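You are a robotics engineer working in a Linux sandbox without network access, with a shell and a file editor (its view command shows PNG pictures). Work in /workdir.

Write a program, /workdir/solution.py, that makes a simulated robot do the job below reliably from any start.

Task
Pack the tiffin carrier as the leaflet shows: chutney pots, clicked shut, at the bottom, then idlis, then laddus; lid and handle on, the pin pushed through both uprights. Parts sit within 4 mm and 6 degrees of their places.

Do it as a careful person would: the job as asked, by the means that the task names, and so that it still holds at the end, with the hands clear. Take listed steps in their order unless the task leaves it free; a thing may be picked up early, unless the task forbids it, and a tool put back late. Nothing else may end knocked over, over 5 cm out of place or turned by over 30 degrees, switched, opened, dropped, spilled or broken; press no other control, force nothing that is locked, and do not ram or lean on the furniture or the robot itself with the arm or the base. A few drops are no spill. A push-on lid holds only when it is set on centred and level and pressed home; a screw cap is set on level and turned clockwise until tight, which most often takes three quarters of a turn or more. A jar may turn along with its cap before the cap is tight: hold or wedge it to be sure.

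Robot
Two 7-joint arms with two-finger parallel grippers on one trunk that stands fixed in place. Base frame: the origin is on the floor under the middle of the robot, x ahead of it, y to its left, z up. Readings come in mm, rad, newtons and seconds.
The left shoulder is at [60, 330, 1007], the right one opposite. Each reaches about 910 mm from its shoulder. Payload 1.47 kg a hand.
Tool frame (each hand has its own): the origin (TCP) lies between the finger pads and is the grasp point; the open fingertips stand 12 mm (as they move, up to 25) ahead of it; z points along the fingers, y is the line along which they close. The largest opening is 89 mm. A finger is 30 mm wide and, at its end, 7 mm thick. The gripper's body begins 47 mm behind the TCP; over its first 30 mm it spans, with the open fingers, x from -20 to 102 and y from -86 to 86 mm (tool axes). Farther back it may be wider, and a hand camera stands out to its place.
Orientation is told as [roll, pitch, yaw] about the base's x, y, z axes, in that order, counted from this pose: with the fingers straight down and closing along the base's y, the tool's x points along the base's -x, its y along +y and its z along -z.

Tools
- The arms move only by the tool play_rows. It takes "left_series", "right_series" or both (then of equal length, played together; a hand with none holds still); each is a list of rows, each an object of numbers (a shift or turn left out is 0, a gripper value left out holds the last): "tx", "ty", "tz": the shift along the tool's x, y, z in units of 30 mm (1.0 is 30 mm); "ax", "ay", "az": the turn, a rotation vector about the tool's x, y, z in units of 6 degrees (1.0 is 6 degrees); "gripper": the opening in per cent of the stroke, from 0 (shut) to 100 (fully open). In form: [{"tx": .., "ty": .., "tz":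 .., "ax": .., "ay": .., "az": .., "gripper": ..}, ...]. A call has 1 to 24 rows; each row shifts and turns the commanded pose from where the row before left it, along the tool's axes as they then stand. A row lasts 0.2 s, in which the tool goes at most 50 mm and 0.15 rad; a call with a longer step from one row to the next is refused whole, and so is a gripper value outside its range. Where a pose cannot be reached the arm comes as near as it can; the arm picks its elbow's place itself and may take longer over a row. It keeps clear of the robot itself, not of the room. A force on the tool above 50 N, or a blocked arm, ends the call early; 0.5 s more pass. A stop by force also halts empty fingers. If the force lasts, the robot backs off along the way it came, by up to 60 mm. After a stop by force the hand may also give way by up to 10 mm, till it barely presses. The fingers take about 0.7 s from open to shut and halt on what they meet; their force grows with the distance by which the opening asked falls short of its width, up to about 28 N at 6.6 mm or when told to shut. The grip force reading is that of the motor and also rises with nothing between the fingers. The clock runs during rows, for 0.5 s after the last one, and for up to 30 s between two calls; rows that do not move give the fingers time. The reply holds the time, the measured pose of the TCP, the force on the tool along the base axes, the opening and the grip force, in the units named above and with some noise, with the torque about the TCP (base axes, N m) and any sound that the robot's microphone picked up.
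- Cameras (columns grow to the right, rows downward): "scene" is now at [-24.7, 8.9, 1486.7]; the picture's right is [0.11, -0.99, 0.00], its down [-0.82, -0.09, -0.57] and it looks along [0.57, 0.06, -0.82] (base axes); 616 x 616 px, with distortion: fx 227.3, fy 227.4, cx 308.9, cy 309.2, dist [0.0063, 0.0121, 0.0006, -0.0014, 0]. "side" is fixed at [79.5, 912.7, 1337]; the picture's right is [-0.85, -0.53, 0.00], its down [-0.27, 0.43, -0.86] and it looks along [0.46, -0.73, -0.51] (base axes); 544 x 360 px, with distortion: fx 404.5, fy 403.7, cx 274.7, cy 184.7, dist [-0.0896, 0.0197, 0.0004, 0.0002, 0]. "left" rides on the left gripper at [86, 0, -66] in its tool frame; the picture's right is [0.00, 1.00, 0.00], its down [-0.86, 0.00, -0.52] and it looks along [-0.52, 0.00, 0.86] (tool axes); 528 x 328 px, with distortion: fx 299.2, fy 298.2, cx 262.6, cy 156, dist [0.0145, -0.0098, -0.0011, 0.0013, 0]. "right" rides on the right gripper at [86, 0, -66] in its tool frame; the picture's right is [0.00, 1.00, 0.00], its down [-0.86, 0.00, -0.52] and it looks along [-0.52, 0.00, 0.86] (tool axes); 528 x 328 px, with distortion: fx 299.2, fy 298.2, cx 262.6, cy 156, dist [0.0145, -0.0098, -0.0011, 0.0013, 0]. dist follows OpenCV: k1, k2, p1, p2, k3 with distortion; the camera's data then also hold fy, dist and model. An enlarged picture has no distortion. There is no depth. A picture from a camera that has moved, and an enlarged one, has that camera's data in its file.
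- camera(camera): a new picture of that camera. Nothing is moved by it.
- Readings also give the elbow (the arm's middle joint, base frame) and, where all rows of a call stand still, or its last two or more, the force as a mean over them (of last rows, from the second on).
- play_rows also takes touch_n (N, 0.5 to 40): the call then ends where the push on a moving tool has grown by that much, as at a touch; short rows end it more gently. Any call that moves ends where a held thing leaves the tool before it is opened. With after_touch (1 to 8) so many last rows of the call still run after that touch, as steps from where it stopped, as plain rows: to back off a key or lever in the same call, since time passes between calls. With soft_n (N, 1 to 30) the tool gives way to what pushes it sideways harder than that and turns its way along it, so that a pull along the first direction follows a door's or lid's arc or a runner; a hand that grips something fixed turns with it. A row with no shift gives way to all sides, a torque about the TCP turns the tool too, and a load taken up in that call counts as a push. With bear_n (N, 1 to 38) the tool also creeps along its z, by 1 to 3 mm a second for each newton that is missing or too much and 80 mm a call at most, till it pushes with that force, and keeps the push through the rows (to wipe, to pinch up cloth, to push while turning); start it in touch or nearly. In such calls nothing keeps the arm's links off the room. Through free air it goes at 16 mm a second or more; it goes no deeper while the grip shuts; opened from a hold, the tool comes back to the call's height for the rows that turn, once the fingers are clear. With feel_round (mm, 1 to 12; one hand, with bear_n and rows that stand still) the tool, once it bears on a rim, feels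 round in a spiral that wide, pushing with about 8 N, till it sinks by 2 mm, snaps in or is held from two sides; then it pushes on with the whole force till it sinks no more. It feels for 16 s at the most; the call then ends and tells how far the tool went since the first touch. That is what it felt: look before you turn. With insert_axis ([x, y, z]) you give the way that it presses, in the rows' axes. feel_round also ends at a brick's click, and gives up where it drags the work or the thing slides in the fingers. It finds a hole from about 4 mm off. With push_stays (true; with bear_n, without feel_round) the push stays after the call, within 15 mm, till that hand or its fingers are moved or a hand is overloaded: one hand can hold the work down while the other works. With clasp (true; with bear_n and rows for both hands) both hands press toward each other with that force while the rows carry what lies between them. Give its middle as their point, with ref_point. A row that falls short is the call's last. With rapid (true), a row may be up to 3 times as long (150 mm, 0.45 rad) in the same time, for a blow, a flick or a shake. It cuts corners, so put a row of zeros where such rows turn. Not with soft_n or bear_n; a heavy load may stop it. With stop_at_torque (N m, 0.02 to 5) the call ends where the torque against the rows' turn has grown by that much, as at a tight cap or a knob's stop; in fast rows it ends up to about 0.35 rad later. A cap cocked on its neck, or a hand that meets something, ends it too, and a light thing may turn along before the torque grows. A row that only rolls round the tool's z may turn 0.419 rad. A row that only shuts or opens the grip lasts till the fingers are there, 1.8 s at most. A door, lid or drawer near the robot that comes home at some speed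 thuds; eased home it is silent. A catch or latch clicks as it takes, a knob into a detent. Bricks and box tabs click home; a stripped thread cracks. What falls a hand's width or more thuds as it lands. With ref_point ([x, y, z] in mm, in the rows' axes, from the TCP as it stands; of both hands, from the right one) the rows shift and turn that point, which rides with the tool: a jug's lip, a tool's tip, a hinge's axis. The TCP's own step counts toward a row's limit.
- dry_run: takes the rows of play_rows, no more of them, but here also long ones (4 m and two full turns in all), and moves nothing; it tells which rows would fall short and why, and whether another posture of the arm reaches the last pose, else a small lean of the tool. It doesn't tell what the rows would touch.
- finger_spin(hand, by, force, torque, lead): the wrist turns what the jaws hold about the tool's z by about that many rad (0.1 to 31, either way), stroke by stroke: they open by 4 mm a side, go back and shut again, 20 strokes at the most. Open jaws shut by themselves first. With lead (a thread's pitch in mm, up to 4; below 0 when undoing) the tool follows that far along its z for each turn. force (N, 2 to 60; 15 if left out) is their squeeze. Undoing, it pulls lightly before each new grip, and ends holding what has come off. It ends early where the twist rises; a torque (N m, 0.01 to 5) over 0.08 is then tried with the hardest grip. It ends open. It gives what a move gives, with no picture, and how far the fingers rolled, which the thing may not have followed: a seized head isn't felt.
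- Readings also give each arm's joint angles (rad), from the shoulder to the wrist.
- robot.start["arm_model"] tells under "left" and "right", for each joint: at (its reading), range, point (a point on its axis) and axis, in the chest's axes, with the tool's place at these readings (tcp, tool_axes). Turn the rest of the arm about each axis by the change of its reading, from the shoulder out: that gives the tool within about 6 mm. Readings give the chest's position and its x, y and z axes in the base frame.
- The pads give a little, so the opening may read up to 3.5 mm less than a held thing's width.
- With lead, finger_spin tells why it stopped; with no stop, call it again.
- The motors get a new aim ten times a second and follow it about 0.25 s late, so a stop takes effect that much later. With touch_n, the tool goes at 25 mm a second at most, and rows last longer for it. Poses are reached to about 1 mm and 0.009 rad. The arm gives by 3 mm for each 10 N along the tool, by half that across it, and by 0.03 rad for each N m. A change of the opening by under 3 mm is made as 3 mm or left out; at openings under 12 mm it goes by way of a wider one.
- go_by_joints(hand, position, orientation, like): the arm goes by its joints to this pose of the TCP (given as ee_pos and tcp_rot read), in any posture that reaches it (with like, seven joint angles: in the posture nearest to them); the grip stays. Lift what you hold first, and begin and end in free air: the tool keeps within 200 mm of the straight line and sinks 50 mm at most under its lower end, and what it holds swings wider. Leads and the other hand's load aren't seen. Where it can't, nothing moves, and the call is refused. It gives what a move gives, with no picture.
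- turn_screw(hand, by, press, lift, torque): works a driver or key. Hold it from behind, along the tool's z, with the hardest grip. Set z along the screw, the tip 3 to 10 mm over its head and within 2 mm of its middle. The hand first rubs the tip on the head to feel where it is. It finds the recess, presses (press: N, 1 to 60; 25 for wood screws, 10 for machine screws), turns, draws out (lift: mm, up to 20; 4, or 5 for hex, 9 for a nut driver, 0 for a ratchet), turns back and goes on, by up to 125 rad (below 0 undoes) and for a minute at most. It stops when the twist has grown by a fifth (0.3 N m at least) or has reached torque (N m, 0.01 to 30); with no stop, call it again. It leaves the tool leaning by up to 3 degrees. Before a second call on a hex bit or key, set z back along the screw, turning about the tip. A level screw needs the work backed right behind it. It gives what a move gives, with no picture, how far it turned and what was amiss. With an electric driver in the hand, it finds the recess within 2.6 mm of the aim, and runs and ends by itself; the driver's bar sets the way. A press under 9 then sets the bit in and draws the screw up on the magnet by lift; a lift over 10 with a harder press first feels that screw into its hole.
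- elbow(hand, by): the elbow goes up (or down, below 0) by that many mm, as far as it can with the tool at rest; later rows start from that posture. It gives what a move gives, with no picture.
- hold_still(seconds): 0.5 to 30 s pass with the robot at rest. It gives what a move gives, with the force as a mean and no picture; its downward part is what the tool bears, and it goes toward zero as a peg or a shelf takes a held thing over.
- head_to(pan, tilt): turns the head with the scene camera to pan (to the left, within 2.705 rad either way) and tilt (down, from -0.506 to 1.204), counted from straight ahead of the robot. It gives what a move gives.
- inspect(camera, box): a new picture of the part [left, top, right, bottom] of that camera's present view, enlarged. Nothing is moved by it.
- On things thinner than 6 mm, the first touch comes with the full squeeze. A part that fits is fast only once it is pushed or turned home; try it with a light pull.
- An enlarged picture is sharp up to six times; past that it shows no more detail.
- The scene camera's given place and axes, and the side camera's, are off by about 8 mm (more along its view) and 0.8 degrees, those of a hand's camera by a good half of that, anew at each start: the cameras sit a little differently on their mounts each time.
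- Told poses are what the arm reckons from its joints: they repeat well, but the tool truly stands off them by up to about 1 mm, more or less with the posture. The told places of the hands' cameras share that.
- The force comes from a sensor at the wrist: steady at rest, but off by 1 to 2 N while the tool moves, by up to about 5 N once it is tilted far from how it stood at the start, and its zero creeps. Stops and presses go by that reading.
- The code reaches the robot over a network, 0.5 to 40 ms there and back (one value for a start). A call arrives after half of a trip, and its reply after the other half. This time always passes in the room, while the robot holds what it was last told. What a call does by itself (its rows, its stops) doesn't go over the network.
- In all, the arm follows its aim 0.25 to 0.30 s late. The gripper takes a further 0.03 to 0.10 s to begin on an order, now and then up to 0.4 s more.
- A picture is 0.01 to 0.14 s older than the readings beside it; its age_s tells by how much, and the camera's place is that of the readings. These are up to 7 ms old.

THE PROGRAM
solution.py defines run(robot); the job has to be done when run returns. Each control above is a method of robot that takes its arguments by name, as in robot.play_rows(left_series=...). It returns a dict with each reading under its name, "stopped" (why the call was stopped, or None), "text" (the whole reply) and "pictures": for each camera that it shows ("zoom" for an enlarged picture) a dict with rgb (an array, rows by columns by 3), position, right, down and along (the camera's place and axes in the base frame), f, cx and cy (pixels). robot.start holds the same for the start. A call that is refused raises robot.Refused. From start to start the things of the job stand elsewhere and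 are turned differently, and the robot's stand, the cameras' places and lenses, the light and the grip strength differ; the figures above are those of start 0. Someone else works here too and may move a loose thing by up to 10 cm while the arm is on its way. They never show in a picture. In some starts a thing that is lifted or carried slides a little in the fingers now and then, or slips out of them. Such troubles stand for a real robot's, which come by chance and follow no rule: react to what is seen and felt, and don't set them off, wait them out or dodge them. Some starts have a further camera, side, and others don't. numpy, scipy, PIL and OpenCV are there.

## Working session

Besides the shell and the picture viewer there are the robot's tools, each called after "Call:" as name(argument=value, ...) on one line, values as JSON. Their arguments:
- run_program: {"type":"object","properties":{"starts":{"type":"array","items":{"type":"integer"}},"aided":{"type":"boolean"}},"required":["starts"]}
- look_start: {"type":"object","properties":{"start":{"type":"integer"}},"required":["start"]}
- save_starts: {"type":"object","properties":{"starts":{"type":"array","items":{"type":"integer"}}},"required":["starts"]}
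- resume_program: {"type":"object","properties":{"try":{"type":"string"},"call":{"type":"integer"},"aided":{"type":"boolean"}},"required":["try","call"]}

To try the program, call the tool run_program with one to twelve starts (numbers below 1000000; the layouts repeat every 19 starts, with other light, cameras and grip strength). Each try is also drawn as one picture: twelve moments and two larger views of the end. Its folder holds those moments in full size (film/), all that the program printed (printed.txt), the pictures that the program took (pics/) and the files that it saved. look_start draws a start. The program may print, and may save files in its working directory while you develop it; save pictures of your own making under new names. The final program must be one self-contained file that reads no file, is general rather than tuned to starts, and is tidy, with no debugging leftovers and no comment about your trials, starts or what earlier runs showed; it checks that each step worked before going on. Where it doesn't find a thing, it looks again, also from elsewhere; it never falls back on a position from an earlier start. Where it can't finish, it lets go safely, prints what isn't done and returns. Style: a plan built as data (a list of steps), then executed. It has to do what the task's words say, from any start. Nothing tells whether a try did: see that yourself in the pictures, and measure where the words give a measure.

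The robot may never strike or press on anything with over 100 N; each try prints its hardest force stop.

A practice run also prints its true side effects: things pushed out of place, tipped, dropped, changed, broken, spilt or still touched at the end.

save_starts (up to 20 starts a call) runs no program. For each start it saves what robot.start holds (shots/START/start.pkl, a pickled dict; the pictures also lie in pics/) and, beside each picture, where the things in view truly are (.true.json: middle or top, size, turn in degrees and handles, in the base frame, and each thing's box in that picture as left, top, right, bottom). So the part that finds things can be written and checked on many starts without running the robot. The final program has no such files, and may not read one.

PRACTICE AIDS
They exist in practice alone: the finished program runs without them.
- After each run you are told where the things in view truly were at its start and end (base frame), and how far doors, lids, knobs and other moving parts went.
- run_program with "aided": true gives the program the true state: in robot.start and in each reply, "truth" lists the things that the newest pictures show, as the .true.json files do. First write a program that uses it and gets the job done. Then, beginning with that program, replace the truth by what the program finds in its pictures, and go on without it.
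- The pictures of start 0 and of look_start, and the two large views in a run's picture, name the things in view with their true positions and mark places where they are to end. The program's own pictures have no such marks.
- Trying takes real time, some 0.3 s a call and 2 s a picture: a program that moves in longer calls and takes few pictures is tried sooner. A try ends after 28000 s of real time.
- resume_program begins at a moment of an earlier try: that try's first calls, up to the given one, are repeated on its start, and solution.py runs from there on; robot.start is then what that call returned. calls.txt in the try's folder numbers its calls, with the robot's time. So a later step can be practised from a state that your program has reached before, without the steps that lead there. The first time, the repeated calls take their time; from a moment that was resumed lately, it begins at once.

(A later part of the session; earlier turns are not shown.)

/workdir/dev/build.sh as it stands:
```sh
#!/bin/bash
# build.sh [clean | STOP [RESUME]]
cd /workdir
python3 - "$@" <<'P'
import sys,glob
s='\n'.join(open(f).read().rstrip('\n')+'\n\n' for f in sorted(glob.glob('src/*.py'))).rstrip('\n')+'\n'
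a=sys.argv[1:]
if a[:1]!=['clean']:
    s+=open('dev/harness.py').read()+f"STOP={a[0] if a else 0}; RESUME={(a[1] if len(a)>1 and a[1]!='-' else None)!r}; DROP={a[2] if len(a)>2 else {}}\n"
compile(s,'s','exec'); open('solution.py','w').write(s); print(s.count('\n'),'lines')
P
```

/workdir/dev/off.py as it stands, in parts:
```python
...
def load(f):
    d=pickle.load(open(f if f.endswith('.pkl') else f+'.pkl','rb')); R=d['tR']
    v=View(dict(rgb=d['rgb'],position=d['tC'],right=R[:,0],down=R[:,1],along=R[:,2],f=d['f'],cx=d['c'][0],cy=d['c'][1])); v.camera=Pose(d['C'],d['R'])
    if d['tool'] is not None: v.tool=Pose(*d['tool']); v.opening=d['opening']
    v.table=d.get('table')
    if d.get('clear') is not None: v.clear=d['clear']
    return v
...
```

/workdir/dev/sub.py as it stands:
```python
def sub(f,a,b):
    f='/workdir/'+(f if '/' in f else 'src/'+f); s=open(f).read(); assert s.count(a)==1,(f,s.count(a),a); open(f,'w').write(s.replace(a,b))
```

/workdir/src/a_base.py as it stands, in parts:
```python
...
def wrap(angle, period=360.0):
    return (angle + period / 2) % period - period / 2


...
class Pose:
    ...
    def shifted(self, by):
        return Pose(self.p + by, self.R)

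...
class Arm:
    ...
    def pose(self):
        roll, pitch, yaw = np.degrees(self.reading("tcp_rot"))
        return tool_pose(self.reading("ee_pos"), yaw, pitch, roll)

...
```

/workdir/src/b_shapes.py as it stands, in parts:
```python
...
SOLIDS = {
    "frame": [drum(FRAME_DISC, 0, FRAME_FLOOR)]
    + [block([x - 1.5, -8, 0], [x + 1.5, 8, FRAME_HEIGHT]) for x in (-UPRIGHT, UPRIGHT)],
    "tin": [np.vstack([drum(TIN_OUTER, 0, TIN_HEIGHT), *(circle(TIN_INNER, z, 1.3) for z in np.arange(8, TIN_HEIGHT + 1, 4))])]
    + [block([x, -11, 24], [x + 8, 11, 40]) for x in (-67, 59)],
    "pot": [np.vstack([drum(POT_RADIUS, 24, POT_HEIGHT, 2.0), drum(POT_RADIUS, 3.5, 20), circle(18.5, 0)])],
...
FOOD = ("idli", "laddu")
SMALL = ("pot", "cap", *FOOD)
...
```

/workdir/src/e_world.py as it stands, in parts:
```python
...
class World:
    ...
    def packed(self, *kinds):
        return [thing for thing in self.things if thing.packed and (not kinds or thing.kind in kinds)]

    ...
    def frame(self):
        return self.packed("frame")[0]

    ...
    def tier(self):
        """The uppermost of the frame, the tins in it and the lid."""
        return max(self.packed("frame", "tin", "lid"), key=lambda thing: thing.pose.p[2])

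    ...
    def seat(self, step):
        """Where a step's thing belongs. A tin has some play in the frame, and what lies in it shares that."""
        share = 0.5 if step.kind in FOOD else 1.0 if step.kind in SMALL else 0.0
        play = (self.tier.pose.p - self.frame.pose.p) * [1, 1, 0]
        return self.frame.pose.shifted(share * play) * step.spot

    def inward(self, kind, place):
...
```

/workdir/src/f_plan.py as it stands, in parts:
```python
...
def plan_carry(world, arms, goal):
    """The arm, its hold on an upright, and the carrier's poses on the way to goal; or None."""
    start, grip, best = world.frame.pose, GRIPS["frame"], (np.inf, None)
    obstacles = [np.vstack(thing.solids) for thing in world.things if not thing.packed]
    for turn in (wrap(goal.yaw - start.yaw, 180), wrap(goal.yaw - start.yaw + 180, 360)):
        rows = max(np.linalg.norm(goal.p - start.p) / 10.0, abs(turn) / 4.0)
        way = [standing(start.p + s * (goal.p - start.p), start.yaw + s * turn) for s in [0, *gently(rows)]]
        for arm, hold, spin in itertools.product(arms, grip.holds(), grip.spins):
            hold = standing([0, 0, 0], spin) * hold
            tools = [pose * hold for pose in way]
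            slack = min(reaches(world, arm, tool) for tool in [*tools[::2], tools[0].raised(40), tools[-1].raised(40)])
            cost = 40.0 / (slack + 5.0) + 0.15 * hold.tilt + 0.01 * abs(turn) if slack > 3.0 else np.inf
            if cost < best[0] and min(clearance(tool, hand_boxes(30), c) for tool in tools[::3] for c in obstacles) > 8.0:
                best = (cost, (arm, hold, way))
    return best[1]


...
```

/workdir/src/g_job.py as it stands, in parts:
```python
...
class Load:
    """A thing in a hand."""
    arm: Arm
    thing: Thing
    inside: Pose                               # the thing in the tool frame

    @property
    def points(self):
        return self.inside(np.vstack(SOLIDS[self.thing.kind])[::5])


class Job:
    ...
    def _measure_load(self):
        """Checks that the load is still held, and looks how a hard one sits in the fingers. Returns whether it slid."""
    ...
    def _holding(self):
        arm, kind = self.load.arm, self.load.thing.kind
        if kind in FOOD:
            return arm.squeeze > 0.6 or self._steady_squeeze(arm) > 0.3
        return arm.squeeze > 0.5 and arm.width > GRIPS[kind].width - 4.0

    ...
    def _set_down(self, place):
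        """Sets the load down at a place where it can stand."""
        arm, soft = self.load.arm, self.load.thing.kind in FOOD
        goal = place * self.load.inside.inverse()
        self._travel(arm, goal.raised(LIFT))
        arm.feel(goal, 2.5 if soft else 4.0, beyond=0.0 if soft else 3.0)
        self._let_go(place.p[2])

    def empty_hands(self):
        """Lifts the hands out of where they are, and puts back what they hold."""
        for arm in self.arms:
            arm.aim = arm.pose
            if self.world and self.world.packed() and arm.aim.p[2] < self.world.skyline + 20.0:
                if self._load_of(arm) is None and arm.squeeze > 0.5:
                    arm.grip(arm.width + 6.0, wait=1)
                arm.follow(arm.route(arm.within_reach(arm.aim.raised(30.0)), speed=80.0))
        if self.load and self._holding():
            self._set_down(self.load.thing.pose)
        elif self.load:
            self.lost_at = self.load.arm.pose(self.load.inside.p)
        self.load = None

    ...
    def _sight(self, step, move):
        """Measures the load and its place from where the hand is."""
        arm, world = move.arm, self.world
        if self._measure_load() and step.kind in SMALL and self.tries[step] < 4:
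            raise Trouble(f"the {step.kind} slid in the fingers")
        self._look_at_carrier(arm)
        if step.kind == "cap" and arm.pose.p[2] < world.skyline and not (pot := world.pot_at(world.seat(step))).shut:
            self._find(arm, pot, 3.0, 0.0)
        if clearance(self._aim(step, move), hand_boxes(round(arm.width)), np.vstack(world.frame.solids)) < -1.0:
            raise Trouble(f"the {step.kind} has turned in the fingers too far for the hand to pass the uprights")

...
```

```bash
cd /workdir; cp -r src /tmp/src_old7; python3 - <<'E'
exec(open('dev/sub.py').read())
sub('src/g_job.py','''if self._measure_load() and step.kind in SMALL and self.tries[step] < 4:''','''if self._measure_load() and step.kind in (*SMALL, "handle") and self.tries[step] < 4:''')
sub('src/g_job.py','''    inside: Pose                               # the thing in the tool frame

    @property
    def points(self):
        return self.inside(np.vstack(SOLIDS[self.thing.kind])[::5])
''','''    inside: Pose                               # the thing in the tool frame
    droop: float = 0.0                         # how much lower it may hang by now

    @property
    def points(self):
        return self.inside(np.vstack(SOLIDS[self.thing.kind])[::5]) + [0, 0, self.droop]
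''')
sub('src/g_job.py','''        if self.load and self._holding():
            self._set_down(self.load.thing.pose)
''','''        if self.load and self._holding():
            self.load.droop = 45.0 if self.load.thing.kind in ("tin", "lid", "handle", "pin") else 10.0
            self._set_down(self.load.thing.pose)
''')
sub('src/e_world.py','''"""Where a step's thing belongs. A tin has some play in the frame, and what lies in it shares that."""
        share = 0.5 if step.kind in FOOD else 1.0 if step.kind in SMALL else 0.0
        play = (self.tier.pose.p - self.frame.pose.p) * [1, 1, 0]
        return self.frame.pose.shifted(share * play) * step.spot
''','''"""Where a step's thing belongs. A tin has some play in the frame, and what lies in it shares a part of that."""
        play = (self.tier.pose.p - self.frame.pose.p) * [1, 1, 0]
        return self.frame.pose.shifted(0.6 * play * (step.kind in SMALL)) * step.spot
''')
sub('src/f_plan.py','''    for turn in (wrap(goal.yaw - start.yaw, 180), wrap(goal.yaw - start.yaw + 180, 360)):
''','''    for turn in [wrap(goal.yaw - start.yaw + half) for half in ((0,) if world.packed("pot") else (0, 180))]:
''')
E
sed -i 's/45.0 if self.load.thing.kind in ("tin", "lid", "handle", "pin") else 10.0/10.0 if self.load.thing.kind in SMALL else 45.0/' src/g_job.py
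cat src/c_sight.py
```

```text
# ---------------------------------------------------------------- pictures

def sample(image, spots):
    """The image's values at these pixels, interpolated; 0 outside of it."""
    flat = np.asarray(spots, np.float32).reshape(-1, 2)
    rows = -(-len(flat) // 1024)
    padded = np.resize(flat, (rows, 1024, 2))
    values = cv2.remap(image, padded[..., 0], padded[..., 1], cv2.INTER_LINEAR)
    return values.reshape(rows * 1024, -1)[:len(flat)].reshape(spots.shape[:-1] + image.shape[2:])


def edge_tensor(rgb, sigma, by_hue):
    """Per pixel, how the colour changes along x, along both and along y, in units of the picture's grain."""
    smooth = cv2.GaussianBlur(np.log(rgb + 12.0), (0, 0), sigma)
    if by_hue:
        smooth = 3.0 * smooth - 2.7 * smooth.mean(-1, keepdims=True)
    dx, dy = cv2.Sobel(smooth, -1, 1, 0), cv2.Sobel(smooth, -1, 0, 1)
    tensor = np.dstack([(a * b).sum(-1) for a, b in ((dx, dx), (dx, dy), (dy, dy))])
    energy = (tensor[..., 0] + tensor[..., 2])[rgb.max(-1) > 0]
    return tensor / np.float32(max(np.median(energy), 0.004 / sigma ** 2))


def chroma(rgb):
    """Logarithms of red against green, of blue against green, and of green."""
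    light = np.log(cv2.GaussianBlur(rgb, (0, 0), 1.0) + 4.0)
    return np.dstack([light[..., 0] - light[..., 1], light[..., 2] - light[..., 1], light[..., 1]])


def table_colour(pictures):
    """The commonest greenish colour in these pictures: the table's, as their camera shows it."""
    colours = np.vstack([chroma(rgb)[::3, ::3].reshape(-1, 3) for rgb in pictures])
    colours = colours[(colours[:, 0] < -0.02) & (np.abs(colours[:, 1] + 0.2) < 0.3) & (colours[:, 2] > 3.3)]
    counts, *edges = np.histogram2d(colours[:, 0], colours[:, 1], 100, [[-0.8, 0.2]] * 2)
    peak = np.unravel_index(cv2.GaussianBlur(counts, (0, 0), 2.0).argmax(), counts.shape)
    middle = [edge[index] for edge, index in zip(edges, peak)]
    return np.median(colours[np.linalg.norm(colours[:, :2] - middle, axis=1) < 0.08], 0)


COLOURS = {                                    # tests on the chroma, counted from the table's
    "table": lambda r, b, g: (np.abs(r) < 0.095) & (np.abs(b) < 0.13) & (g > -1.2),
    "cap": lambda r, b, g: (r > 0.75) & (b > -0.2),
    "laddu": lambda r, b, g: (r > 0.36) & (b < -0.4),
    "pot": lambda r, b, g: (r < 0.07) & (b + r < -0.17) & (b < -0.1),
    "tray": lambda r, b, g: (b > 0.25) & (b - r > 0.25),
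    "pale": lambda r, b, g: (np.abs(r - 0.24) < 0.15) & (np.abs(b - 0.1) < 0.2) & (g > -0.6),
    "black": lambda r, b, g: ((np.abs(r - 0.2) < 0.15) & (np.abs(b - 0.14) < 0.18)) * np.clip(-2.0 * g, 0, 1),
}


class View:
    """An undistorted picture with its camera's pose (x right, y down, z along)."""

    def __init__(self, picture, mounting=None, table=None):
        u, _, v = np.linalg.svd(np.array([picture["right"], picture["down"], picture["along"]], float).T)
        self.told = Pose(picture["position"], u @ v)
        self.camera = self.told * mounting if mounting else self.told
        self.f, self.centre = picture["f"], np.array([picture["cx"], picture["cy"]])
        self.rgb = np.asarray(picture["rgb"], np.float32)
        self.table, self.tool, self.opening = table, None, None
        self.clear = np.zeros(self.rgb.shape[:2], np.uint8)
        self.clear[3:-3, 3:-3] = 1
        self.tensors, self.by_hue = {}, False  # by hue, shading counts for little

    def pixels(self, points):
        local = (np.asarray(points, float) - self.camera.p) @ self.camera.R
        return self.centre + self.f * local[..., :2] / np.maximum(local[..., 2:], 1.0)

    def grain(self, place):
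        """How many mm a pixel covers at that place."""
        return max((place - self.camera.p) @ self.camera.R[:, 2], 30.0) / self.f

    def on_plane(self, pixels, z):
        """Where the rays through these pixels meet the level plane at height z."""
        flat = (np.asarray(pixels, float) - self.centre) / self.f
        rays = np.concatenate([flat, np.ones_like(flat[..., :1])], -1) @ self.camera.R.T
        return self.camera.p + rays * (z - self.camera.p[2]) / rays[..., 2:]

    def from_above(self, chart, z, image=None):
        """The picture redrawn on a chart, true for what lies at height z; black where unseen."""
        image = self.rgb if image is None else image.astype(np.float32)
        fineness = chart.scale / self.grain(chart.place(np.array(chart.shape[::-1]) / 2, z))
        image = cv2.GaussianBlur(image, (0, 0), 0.4 * fineness) if fineness > 1.3 else image
        return sample(image, self.pixels(chart.grid(z)))

    def tints(self):
        """The chroma counted from the table's, and the brightness from that of the table nearby."""
        r, b, g = np.moveaxis(chroma(self.rgb) - self.table, -1, 0)
        bare = np.float32(COLOURS["table"](r, b, g))
        light, share = (cv2.blur(cv2.blur(layer, (91, 91)), (61, 61)) for layer in (g * bare, bare))
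        return r, b, g - light / (share + 0.005)

    def coloured(self, name):
        return np.float32(COLOURS[name](*self.tints)) * self.clear

    def hide(self, solids, margin=1.0):
        """Leaves out what these convex solids cover, and a margin round them."""
        for cloud in solids:
            hull = cv2.convexHull(np.clip(self.pixels(cloud), -5000, 5000).astype(np.int32))
            cv2.fillConvexPoly(self.clear, hull, 0)
            cv2.polylines(self.clear, [hull], True, 0, 1 + int(2 * margin / self.grain(cloud.mean(0))))

    def without(self, solids, margin=1.0):
        """A copy of the view in which these solids are left out."""
        twin = copy.copy(self)
        twin.clear = self.clear.copy()
        twin.hide(solids, margin)
        return twin

    def confine(self, cloud):
        """Leaves out all that lies round these points."""
        hull = cv2.convexHull(np.clip(self.pixels(cloud), -5000, 5000).astype(np.int32))
        self.clear &= cv2.fillConvexPoly(np.zeros_like(self.clear), hull, 1)

    def shows(self, points):
        return sample(self.clear, self.pixels(points)) > 0

    def contrast(self, spots, normals, sigma):
        """How strongly an edge runs through these pixels, across these directions."""
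        if (key := (sigma, self.by_hue)) not in self.tensors:
            self.tensors[key] = edge_tensor(self.rgb, *key)
        xx, xy, yy = np.moveaxis(sample(self.tensors[key], spots), -1, 0)
        across = np.maximum(xx * normals[..., 0] ** 2 + 2 * xy * normals.prod(-1) + yy * normals[..., 1] ** 2, 0)
        along = np.maximum(xx + yy - across, 0)
        return np.maximum(np.sqrt(across) - 0.8 * np.sqrt(along), 0)

    def trace(self, points, directions):
        """Pixels of outline samples, and the unit normals there."""
        spots = self.pixels(points)
        ahead = self.pixels(points + 0.05 * directions) - spots + 1e-9
        return spots, unit(ahead[..., ::-1] * [1, -1])


class Chart:
    """A grid over the table: columns run along x, rows along y."""

    def __init__(self, low, high, scale):
        self.low, self.scale = np.array(low[:2], float), scale
        self.shape = tuple(np.ceil((np.array(high[:2]) - self.low) / scale).astype(int)[::-1])

    @staticmethod
    def around(place, radius, scale):
        return Chart(np.array(place[:2]) - radius, np.array(place[:2]) + radius, scale)

    def place(self, cell, z):
        flat = self.low + self.scale * np.asarray(cell, float)
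        return np.concatenate([flat, np.full_like(flat[..., :1], z)], -1)

    def grid(self, z):
        return self.place(np.dstack(np.meshgrid(np.arange(self.shape[1]), np.arange(self.shape[0]))), z)


def disc_kernel(radius):
    size = 2 * int(round(radius)) + 1
    return cv2.getStructuringElement(cv2.MORPH_ELLIPSE, (size, size))


# ---------------------------------------------------------------- fitting outlines

ON_TABLE = (20, 20, 0, 0, 0, 10)               # how freely a fit may shift (mm) and turn (degrees)
UNTURNED = (20, 20, 0, 0, 0, 0)


def search(view, outline, poses, shifts=((0, 0, 0),), step=1.5):
    """Of these poses, each shifted in all these ways, the one at which an outline lies on the most edges."""
    sigma = min((1.0, 1.6, 2.5, 4.0, 6.5), key=lambda s: abs(s - 0.55 * step / view.grain(poses[0].p)))
    shifts, best = np.array(shifts, float), (-1.0, poses[0])
    for start in poses:
        samples = outline(start.inverse()(view.camera.p))
        samples = samples[::1 + len(samples) // 200]
        points = start(samples[:, :3])
        spots = view.pixels(points + shifts[:, None])
        normals = view.trace(points, samples[:, 3:6] @ start.R.T)[1]
        found = np.where(sample(view.clear, spots) > 0, np.tanh(view.contrast(spots, normals, sigma) / 3.0), 0.15)
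        scores = found @ samples[:, 6] / (samples[:, 6].sum() + 1e-6)
        if scores.max() > best[0]:
            best = (scores.max(), start.shifted(shifts[scores.argmax()]))
    return best[1]


def spun(pose, turn, step=2.0):
    """The pose turned about its own z, by up to that much either way."""
    return [Pose(pose.p, pose.R @ turned(yaw)) for yaw in step * np.arange(-(turn // step), turn // step + 1)]


def square(reach, step, axes=((1, 0, 0), (0, 1, 0))):
    """Shifts that cover a square, or as many dimensions as there are axes."""
    ticks = step * np.arange(-round(reach / step), round(reach / step) + 1)
    return np.array(list(itertools.product(ticks, repeat=len(axes)))) @ np.array(axes, float)


def nearest_edges(view, samples, pose, reach):
    """For each outline sample: its pixel, its normal, how far off the edge lies, and how clear that edge is."""
    spots, normals = view.trace(pose(samples[:, :3]), samples[:, 3:6] @ pose.R.T)
    offsets = np.arange(-np.ceil(reach) - 0.5, np.ceil(reach) + 0.6, 0.5)
    profile = view.contrast(spots[:, None] + offsets[:, None] * normals[:, None], normals[:, None], 1.0)
    before, here, after = profile[:, :-2], profile[:, 1:-1], profile[:, 2:]
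    peaks = np.where((here > before) & (here >= after), np.tanh(here / 3.0) ** 2, 0.0)
    pick = (np.arange(len(spots)), (peaks * (1 + 0.1 * np.log1p(here)) / (1 + (offsets[1:-1] / reach) ** 2 * 2)).argmax(1))
    fine = 0.25 * (before[pick] - after[pick]) / np.minimum(before[pick] - 2 * here[pick] + after[pick], -1e-6)
    return spots, normals, offsets[1:-1][pick[1]] + np.clip(fine, -0.25, 0.25), peaks[pick]


def fit(views, outline, pose, freedom, reach=2.5, leeway=0.6, pivot=None):
    """Draws an outline onto the nearest edges in these views. Freedom is told in the axes of the pivot, or the pose.

    Returns the pose, the share of the outline in view that lies on edges, and the share that is in view.
    """
    free, pivot = np.flatnonzero(freedom), pivot or pose
    from_pivot = pivot.inverse() * pose
    spread, values = np.array(freedom, float)[free], np.zeros(len(free))

    def moved(change):
        full = np.zeros(6)
        full[free] = change
        return pivot * Pose(full[:3], Rotation.from_rotvec(full[3:], degrees=True).as_matrix()) * from_pivot

    for span in (reach, reach, reach / 2, leeway, leeway, leeway):
        now, tally = moved(values), np.zeros(3)
        probes = [moved(values + 0.05 * axis) for axis in np.eye(len(free))]
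        normal_matrix, pull = np.diag(spread ** -2.0), -values / spread ** 2
        for view in views:
            samples = outline(now.inverse()(view.camera.p))
            tally[2] += samples[:, 6].sum()
            samples = samples[view.shows(now(samples[:, :3]))]
            if len(samples) == 0:
                continue
            grain = view.grain(now(samples[:, :3]).mean(0))
            width = max(span / grain, 1.0)
            spots, normals, offsets, clarity = nearest_edges(view, samples, now, 1.5 * width)
            slopes = np.column_stack([np.sum((view.pixels(p(samples[:, :3])) - spots) * normals, 1) / 0.05 for p in probes])
            weights = samples[:, 6] * clarity / (1 + (1.5 * offsets / width) ** 2) * grain ** 2 / 1.5
            normal_matrix += slopes.T @ (weights[:, None] * slopes)
            pull += slopes.T @ (weights * offsets)
            tally[:2] += [samples[:, 6] @ (clarity * (np.abs(offsets) <= max(width, 1.4))), samples[:, 6].sum()]
        values = values + np.linalg.solve(normal_matrix, pull)
    return moved(values), tally[0] / (tally[1] + 1e-6), tally[1] / (tally[2] + 1e-6)


# ---------------------------------------------------------------- calibration

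def speckle(view, chart, z):
    """The table's fine texture from above, and where it is seen."""
    seen = (view.from_above(chart, z, view.coloured("table")) > 0.5).astype(np.uint8)
    seen = cv2.erode(cv2.morphologyEx(seen, cv2.MORPH_CLOSE, disc_kernel(1)), disc_kernel(3)).astype(np.float32)
    light = np.log(view.from_above(chart, z).sum(-1) + 3.0) * seen

    def mean(sigma):
        return cv2.GaussianBlur(light, (0, 0), sigma) / (cv2.GaussianBlur(seen, (0, 0), sigma) + 1e-3)

    return np.clip(mean(0.9) - mean(4.0), -0.05, 0.05) * seen, seen


def same_spots(first, second, reach, half=22):
    """Pairs of chart cells at which two speckle images show the same patch."""
    pairs, edge = [], half + reach
    for row, column in itertools.product(*(range(edge, n - edge, 32) for n in first[0].shape)):
        patch = np.s_[row - half:row + half + 1, column - half:column + half + 1]
        if min(first[1][patch].mean(), second[1][patch].mean()) < 0.9:
            continue
        surround = second[0][row - edge:row + edge + 1, column - edge:column + edge + 1]
        match = cv2.matchTemplate(surround, first[0][patch], cv2.TM_CCOEFF_NORMED)
        _, best, _, (u, v) = cv2.minMaxLoc(match)
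        if best > 0.35 and 0 < min(u, v) and max(u, v) < 2 * reach:
            below = np.array([match[v, u - 1], match[v - 1, u]])
            above = np.array([match[v, u + 1], match[v + 1, u]])
            peak = np.array([u, v]) + 0.5 * (below - above) / (below - 2 * best + above)
            pairs.append([[column, row], peak - reach + [column, row]])
    return np.array(pairs, float).reshape(-1, 2, 2)


def mounting_by_fingers(view, first_time):
    """How a hand camera sits on its mount, shifted and rolled so that it shows its fingertips where they are."""
    outline, pose = finger_outline(view.opening), view.tool
    if first_time:
        pose = search(view, outline, [pose], square(15, 1.5, view.camera.R.T * [[1], [1], [2]]))
    pivot = Pose(pose([0, 0, tip_ahead(view.opening)]), view.camera.R)
    pose, support, _ = fit([view], outline, pose, (20, 20, 20, 0, 0, 1), 1.5, 0.3, pivot)
    if support < 0.5:
        raise Trouble("a hand camera does not show its fingers clearly")
    return view.told.inverse() * view.tool * pose.inverse() * view.camera


def align(pairs, target, apply, guess, spread, reach, radius=260.0):
    """Finds the values for which the pairs of views agree on the table round target.

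    apply(values) sets the views' cameras accordingly and returns the table's height.
    """
    def misfit(values):
        z = apply(values)
        gaps = [(a.on_plane(here, z) - b.on_plane(there, z))[:, :2].ravel() for a, b, here, there in links]
        return np.concatenate(gaps + [values / spread])

    chart, height, links = Chart.around(target, radius, 1.15), apply(guess), []
    textures = {view: speckle(view, chart, height) for view in set(itertools.chain(*pairs))}
    for a, b in pairs:
        spots = chart.place(same_spots(textures[a], textures[b], reach), height)
        if len(spots) > 3:
            links.append((a, b, a.pixels(spots[:, 0]), b.pixels(spots[:, 1])))
    if len(links) < 4:
        raise Trouble("too little of the table was seen to calibrate a camera")
    for scale in (6.0, 2.0, 0.7):
        guess = least_squares(misfit, guess, loss="cauchy", f_scale=scale).x
    if np.median(np.abs(misfit(guess))) > 2.0:
        raise Trouble("the views of the table do not agree")
    return guess


def calibrate_hand(views, fingers, target):
    """How a hand camera sits on its mount, and the table's height.

    The view of the fingers fixes the camera's place and roll; views of one spot from several sides fix where it looks.
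    """
    def apply(values):
        swing = Pose(tips, Rotation.from_rotvec([*values[:2] / 300.0, 0.0]).as_matrix()) * Pose(-tips)
        for view in [*views, fingers]:
            view.camera = view.told * swing * mounting
        return target[2] + values[2]

    tips, found = fingers.told.inverse()(fingers.tool([0, 0, tip_ahead(fingers.opening)])), np.zeros(3)
    for reach in (20, 7):
        mounting = mounting_by_fingers(fingers, first_time=reach > 7)
        found = align(list(itertools.combinations(views, 2)), target, apply, found * [0, 0, 1], 10.0, reach)
        height = apply(found)
    return fingers.told.inverse() * fingers.camera, height


def calibrate_head(tiles, views, target):
    """How the head camera sits on its mount, from what it shares with calibrated views."""
    def apply(values):
        for tile in tiles:
            tile.camera = tile.told * Pose(values[:3], Rotation.from_rotvec(values[3:] / 600.0).as_matrix())
        return target[2]

    found = np.zeros(6)
    for reach in (36, 7):
        found = align(list(itertools.product(tiles, views)), target, apply, found, 8.0, reach, 520.0)
    apply(found)
    return tiles[0].told.inverse() * tiles[0].camera
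```

```bash
cd /workdir; dev/build.sh 0
```

```text
2428 lines
```

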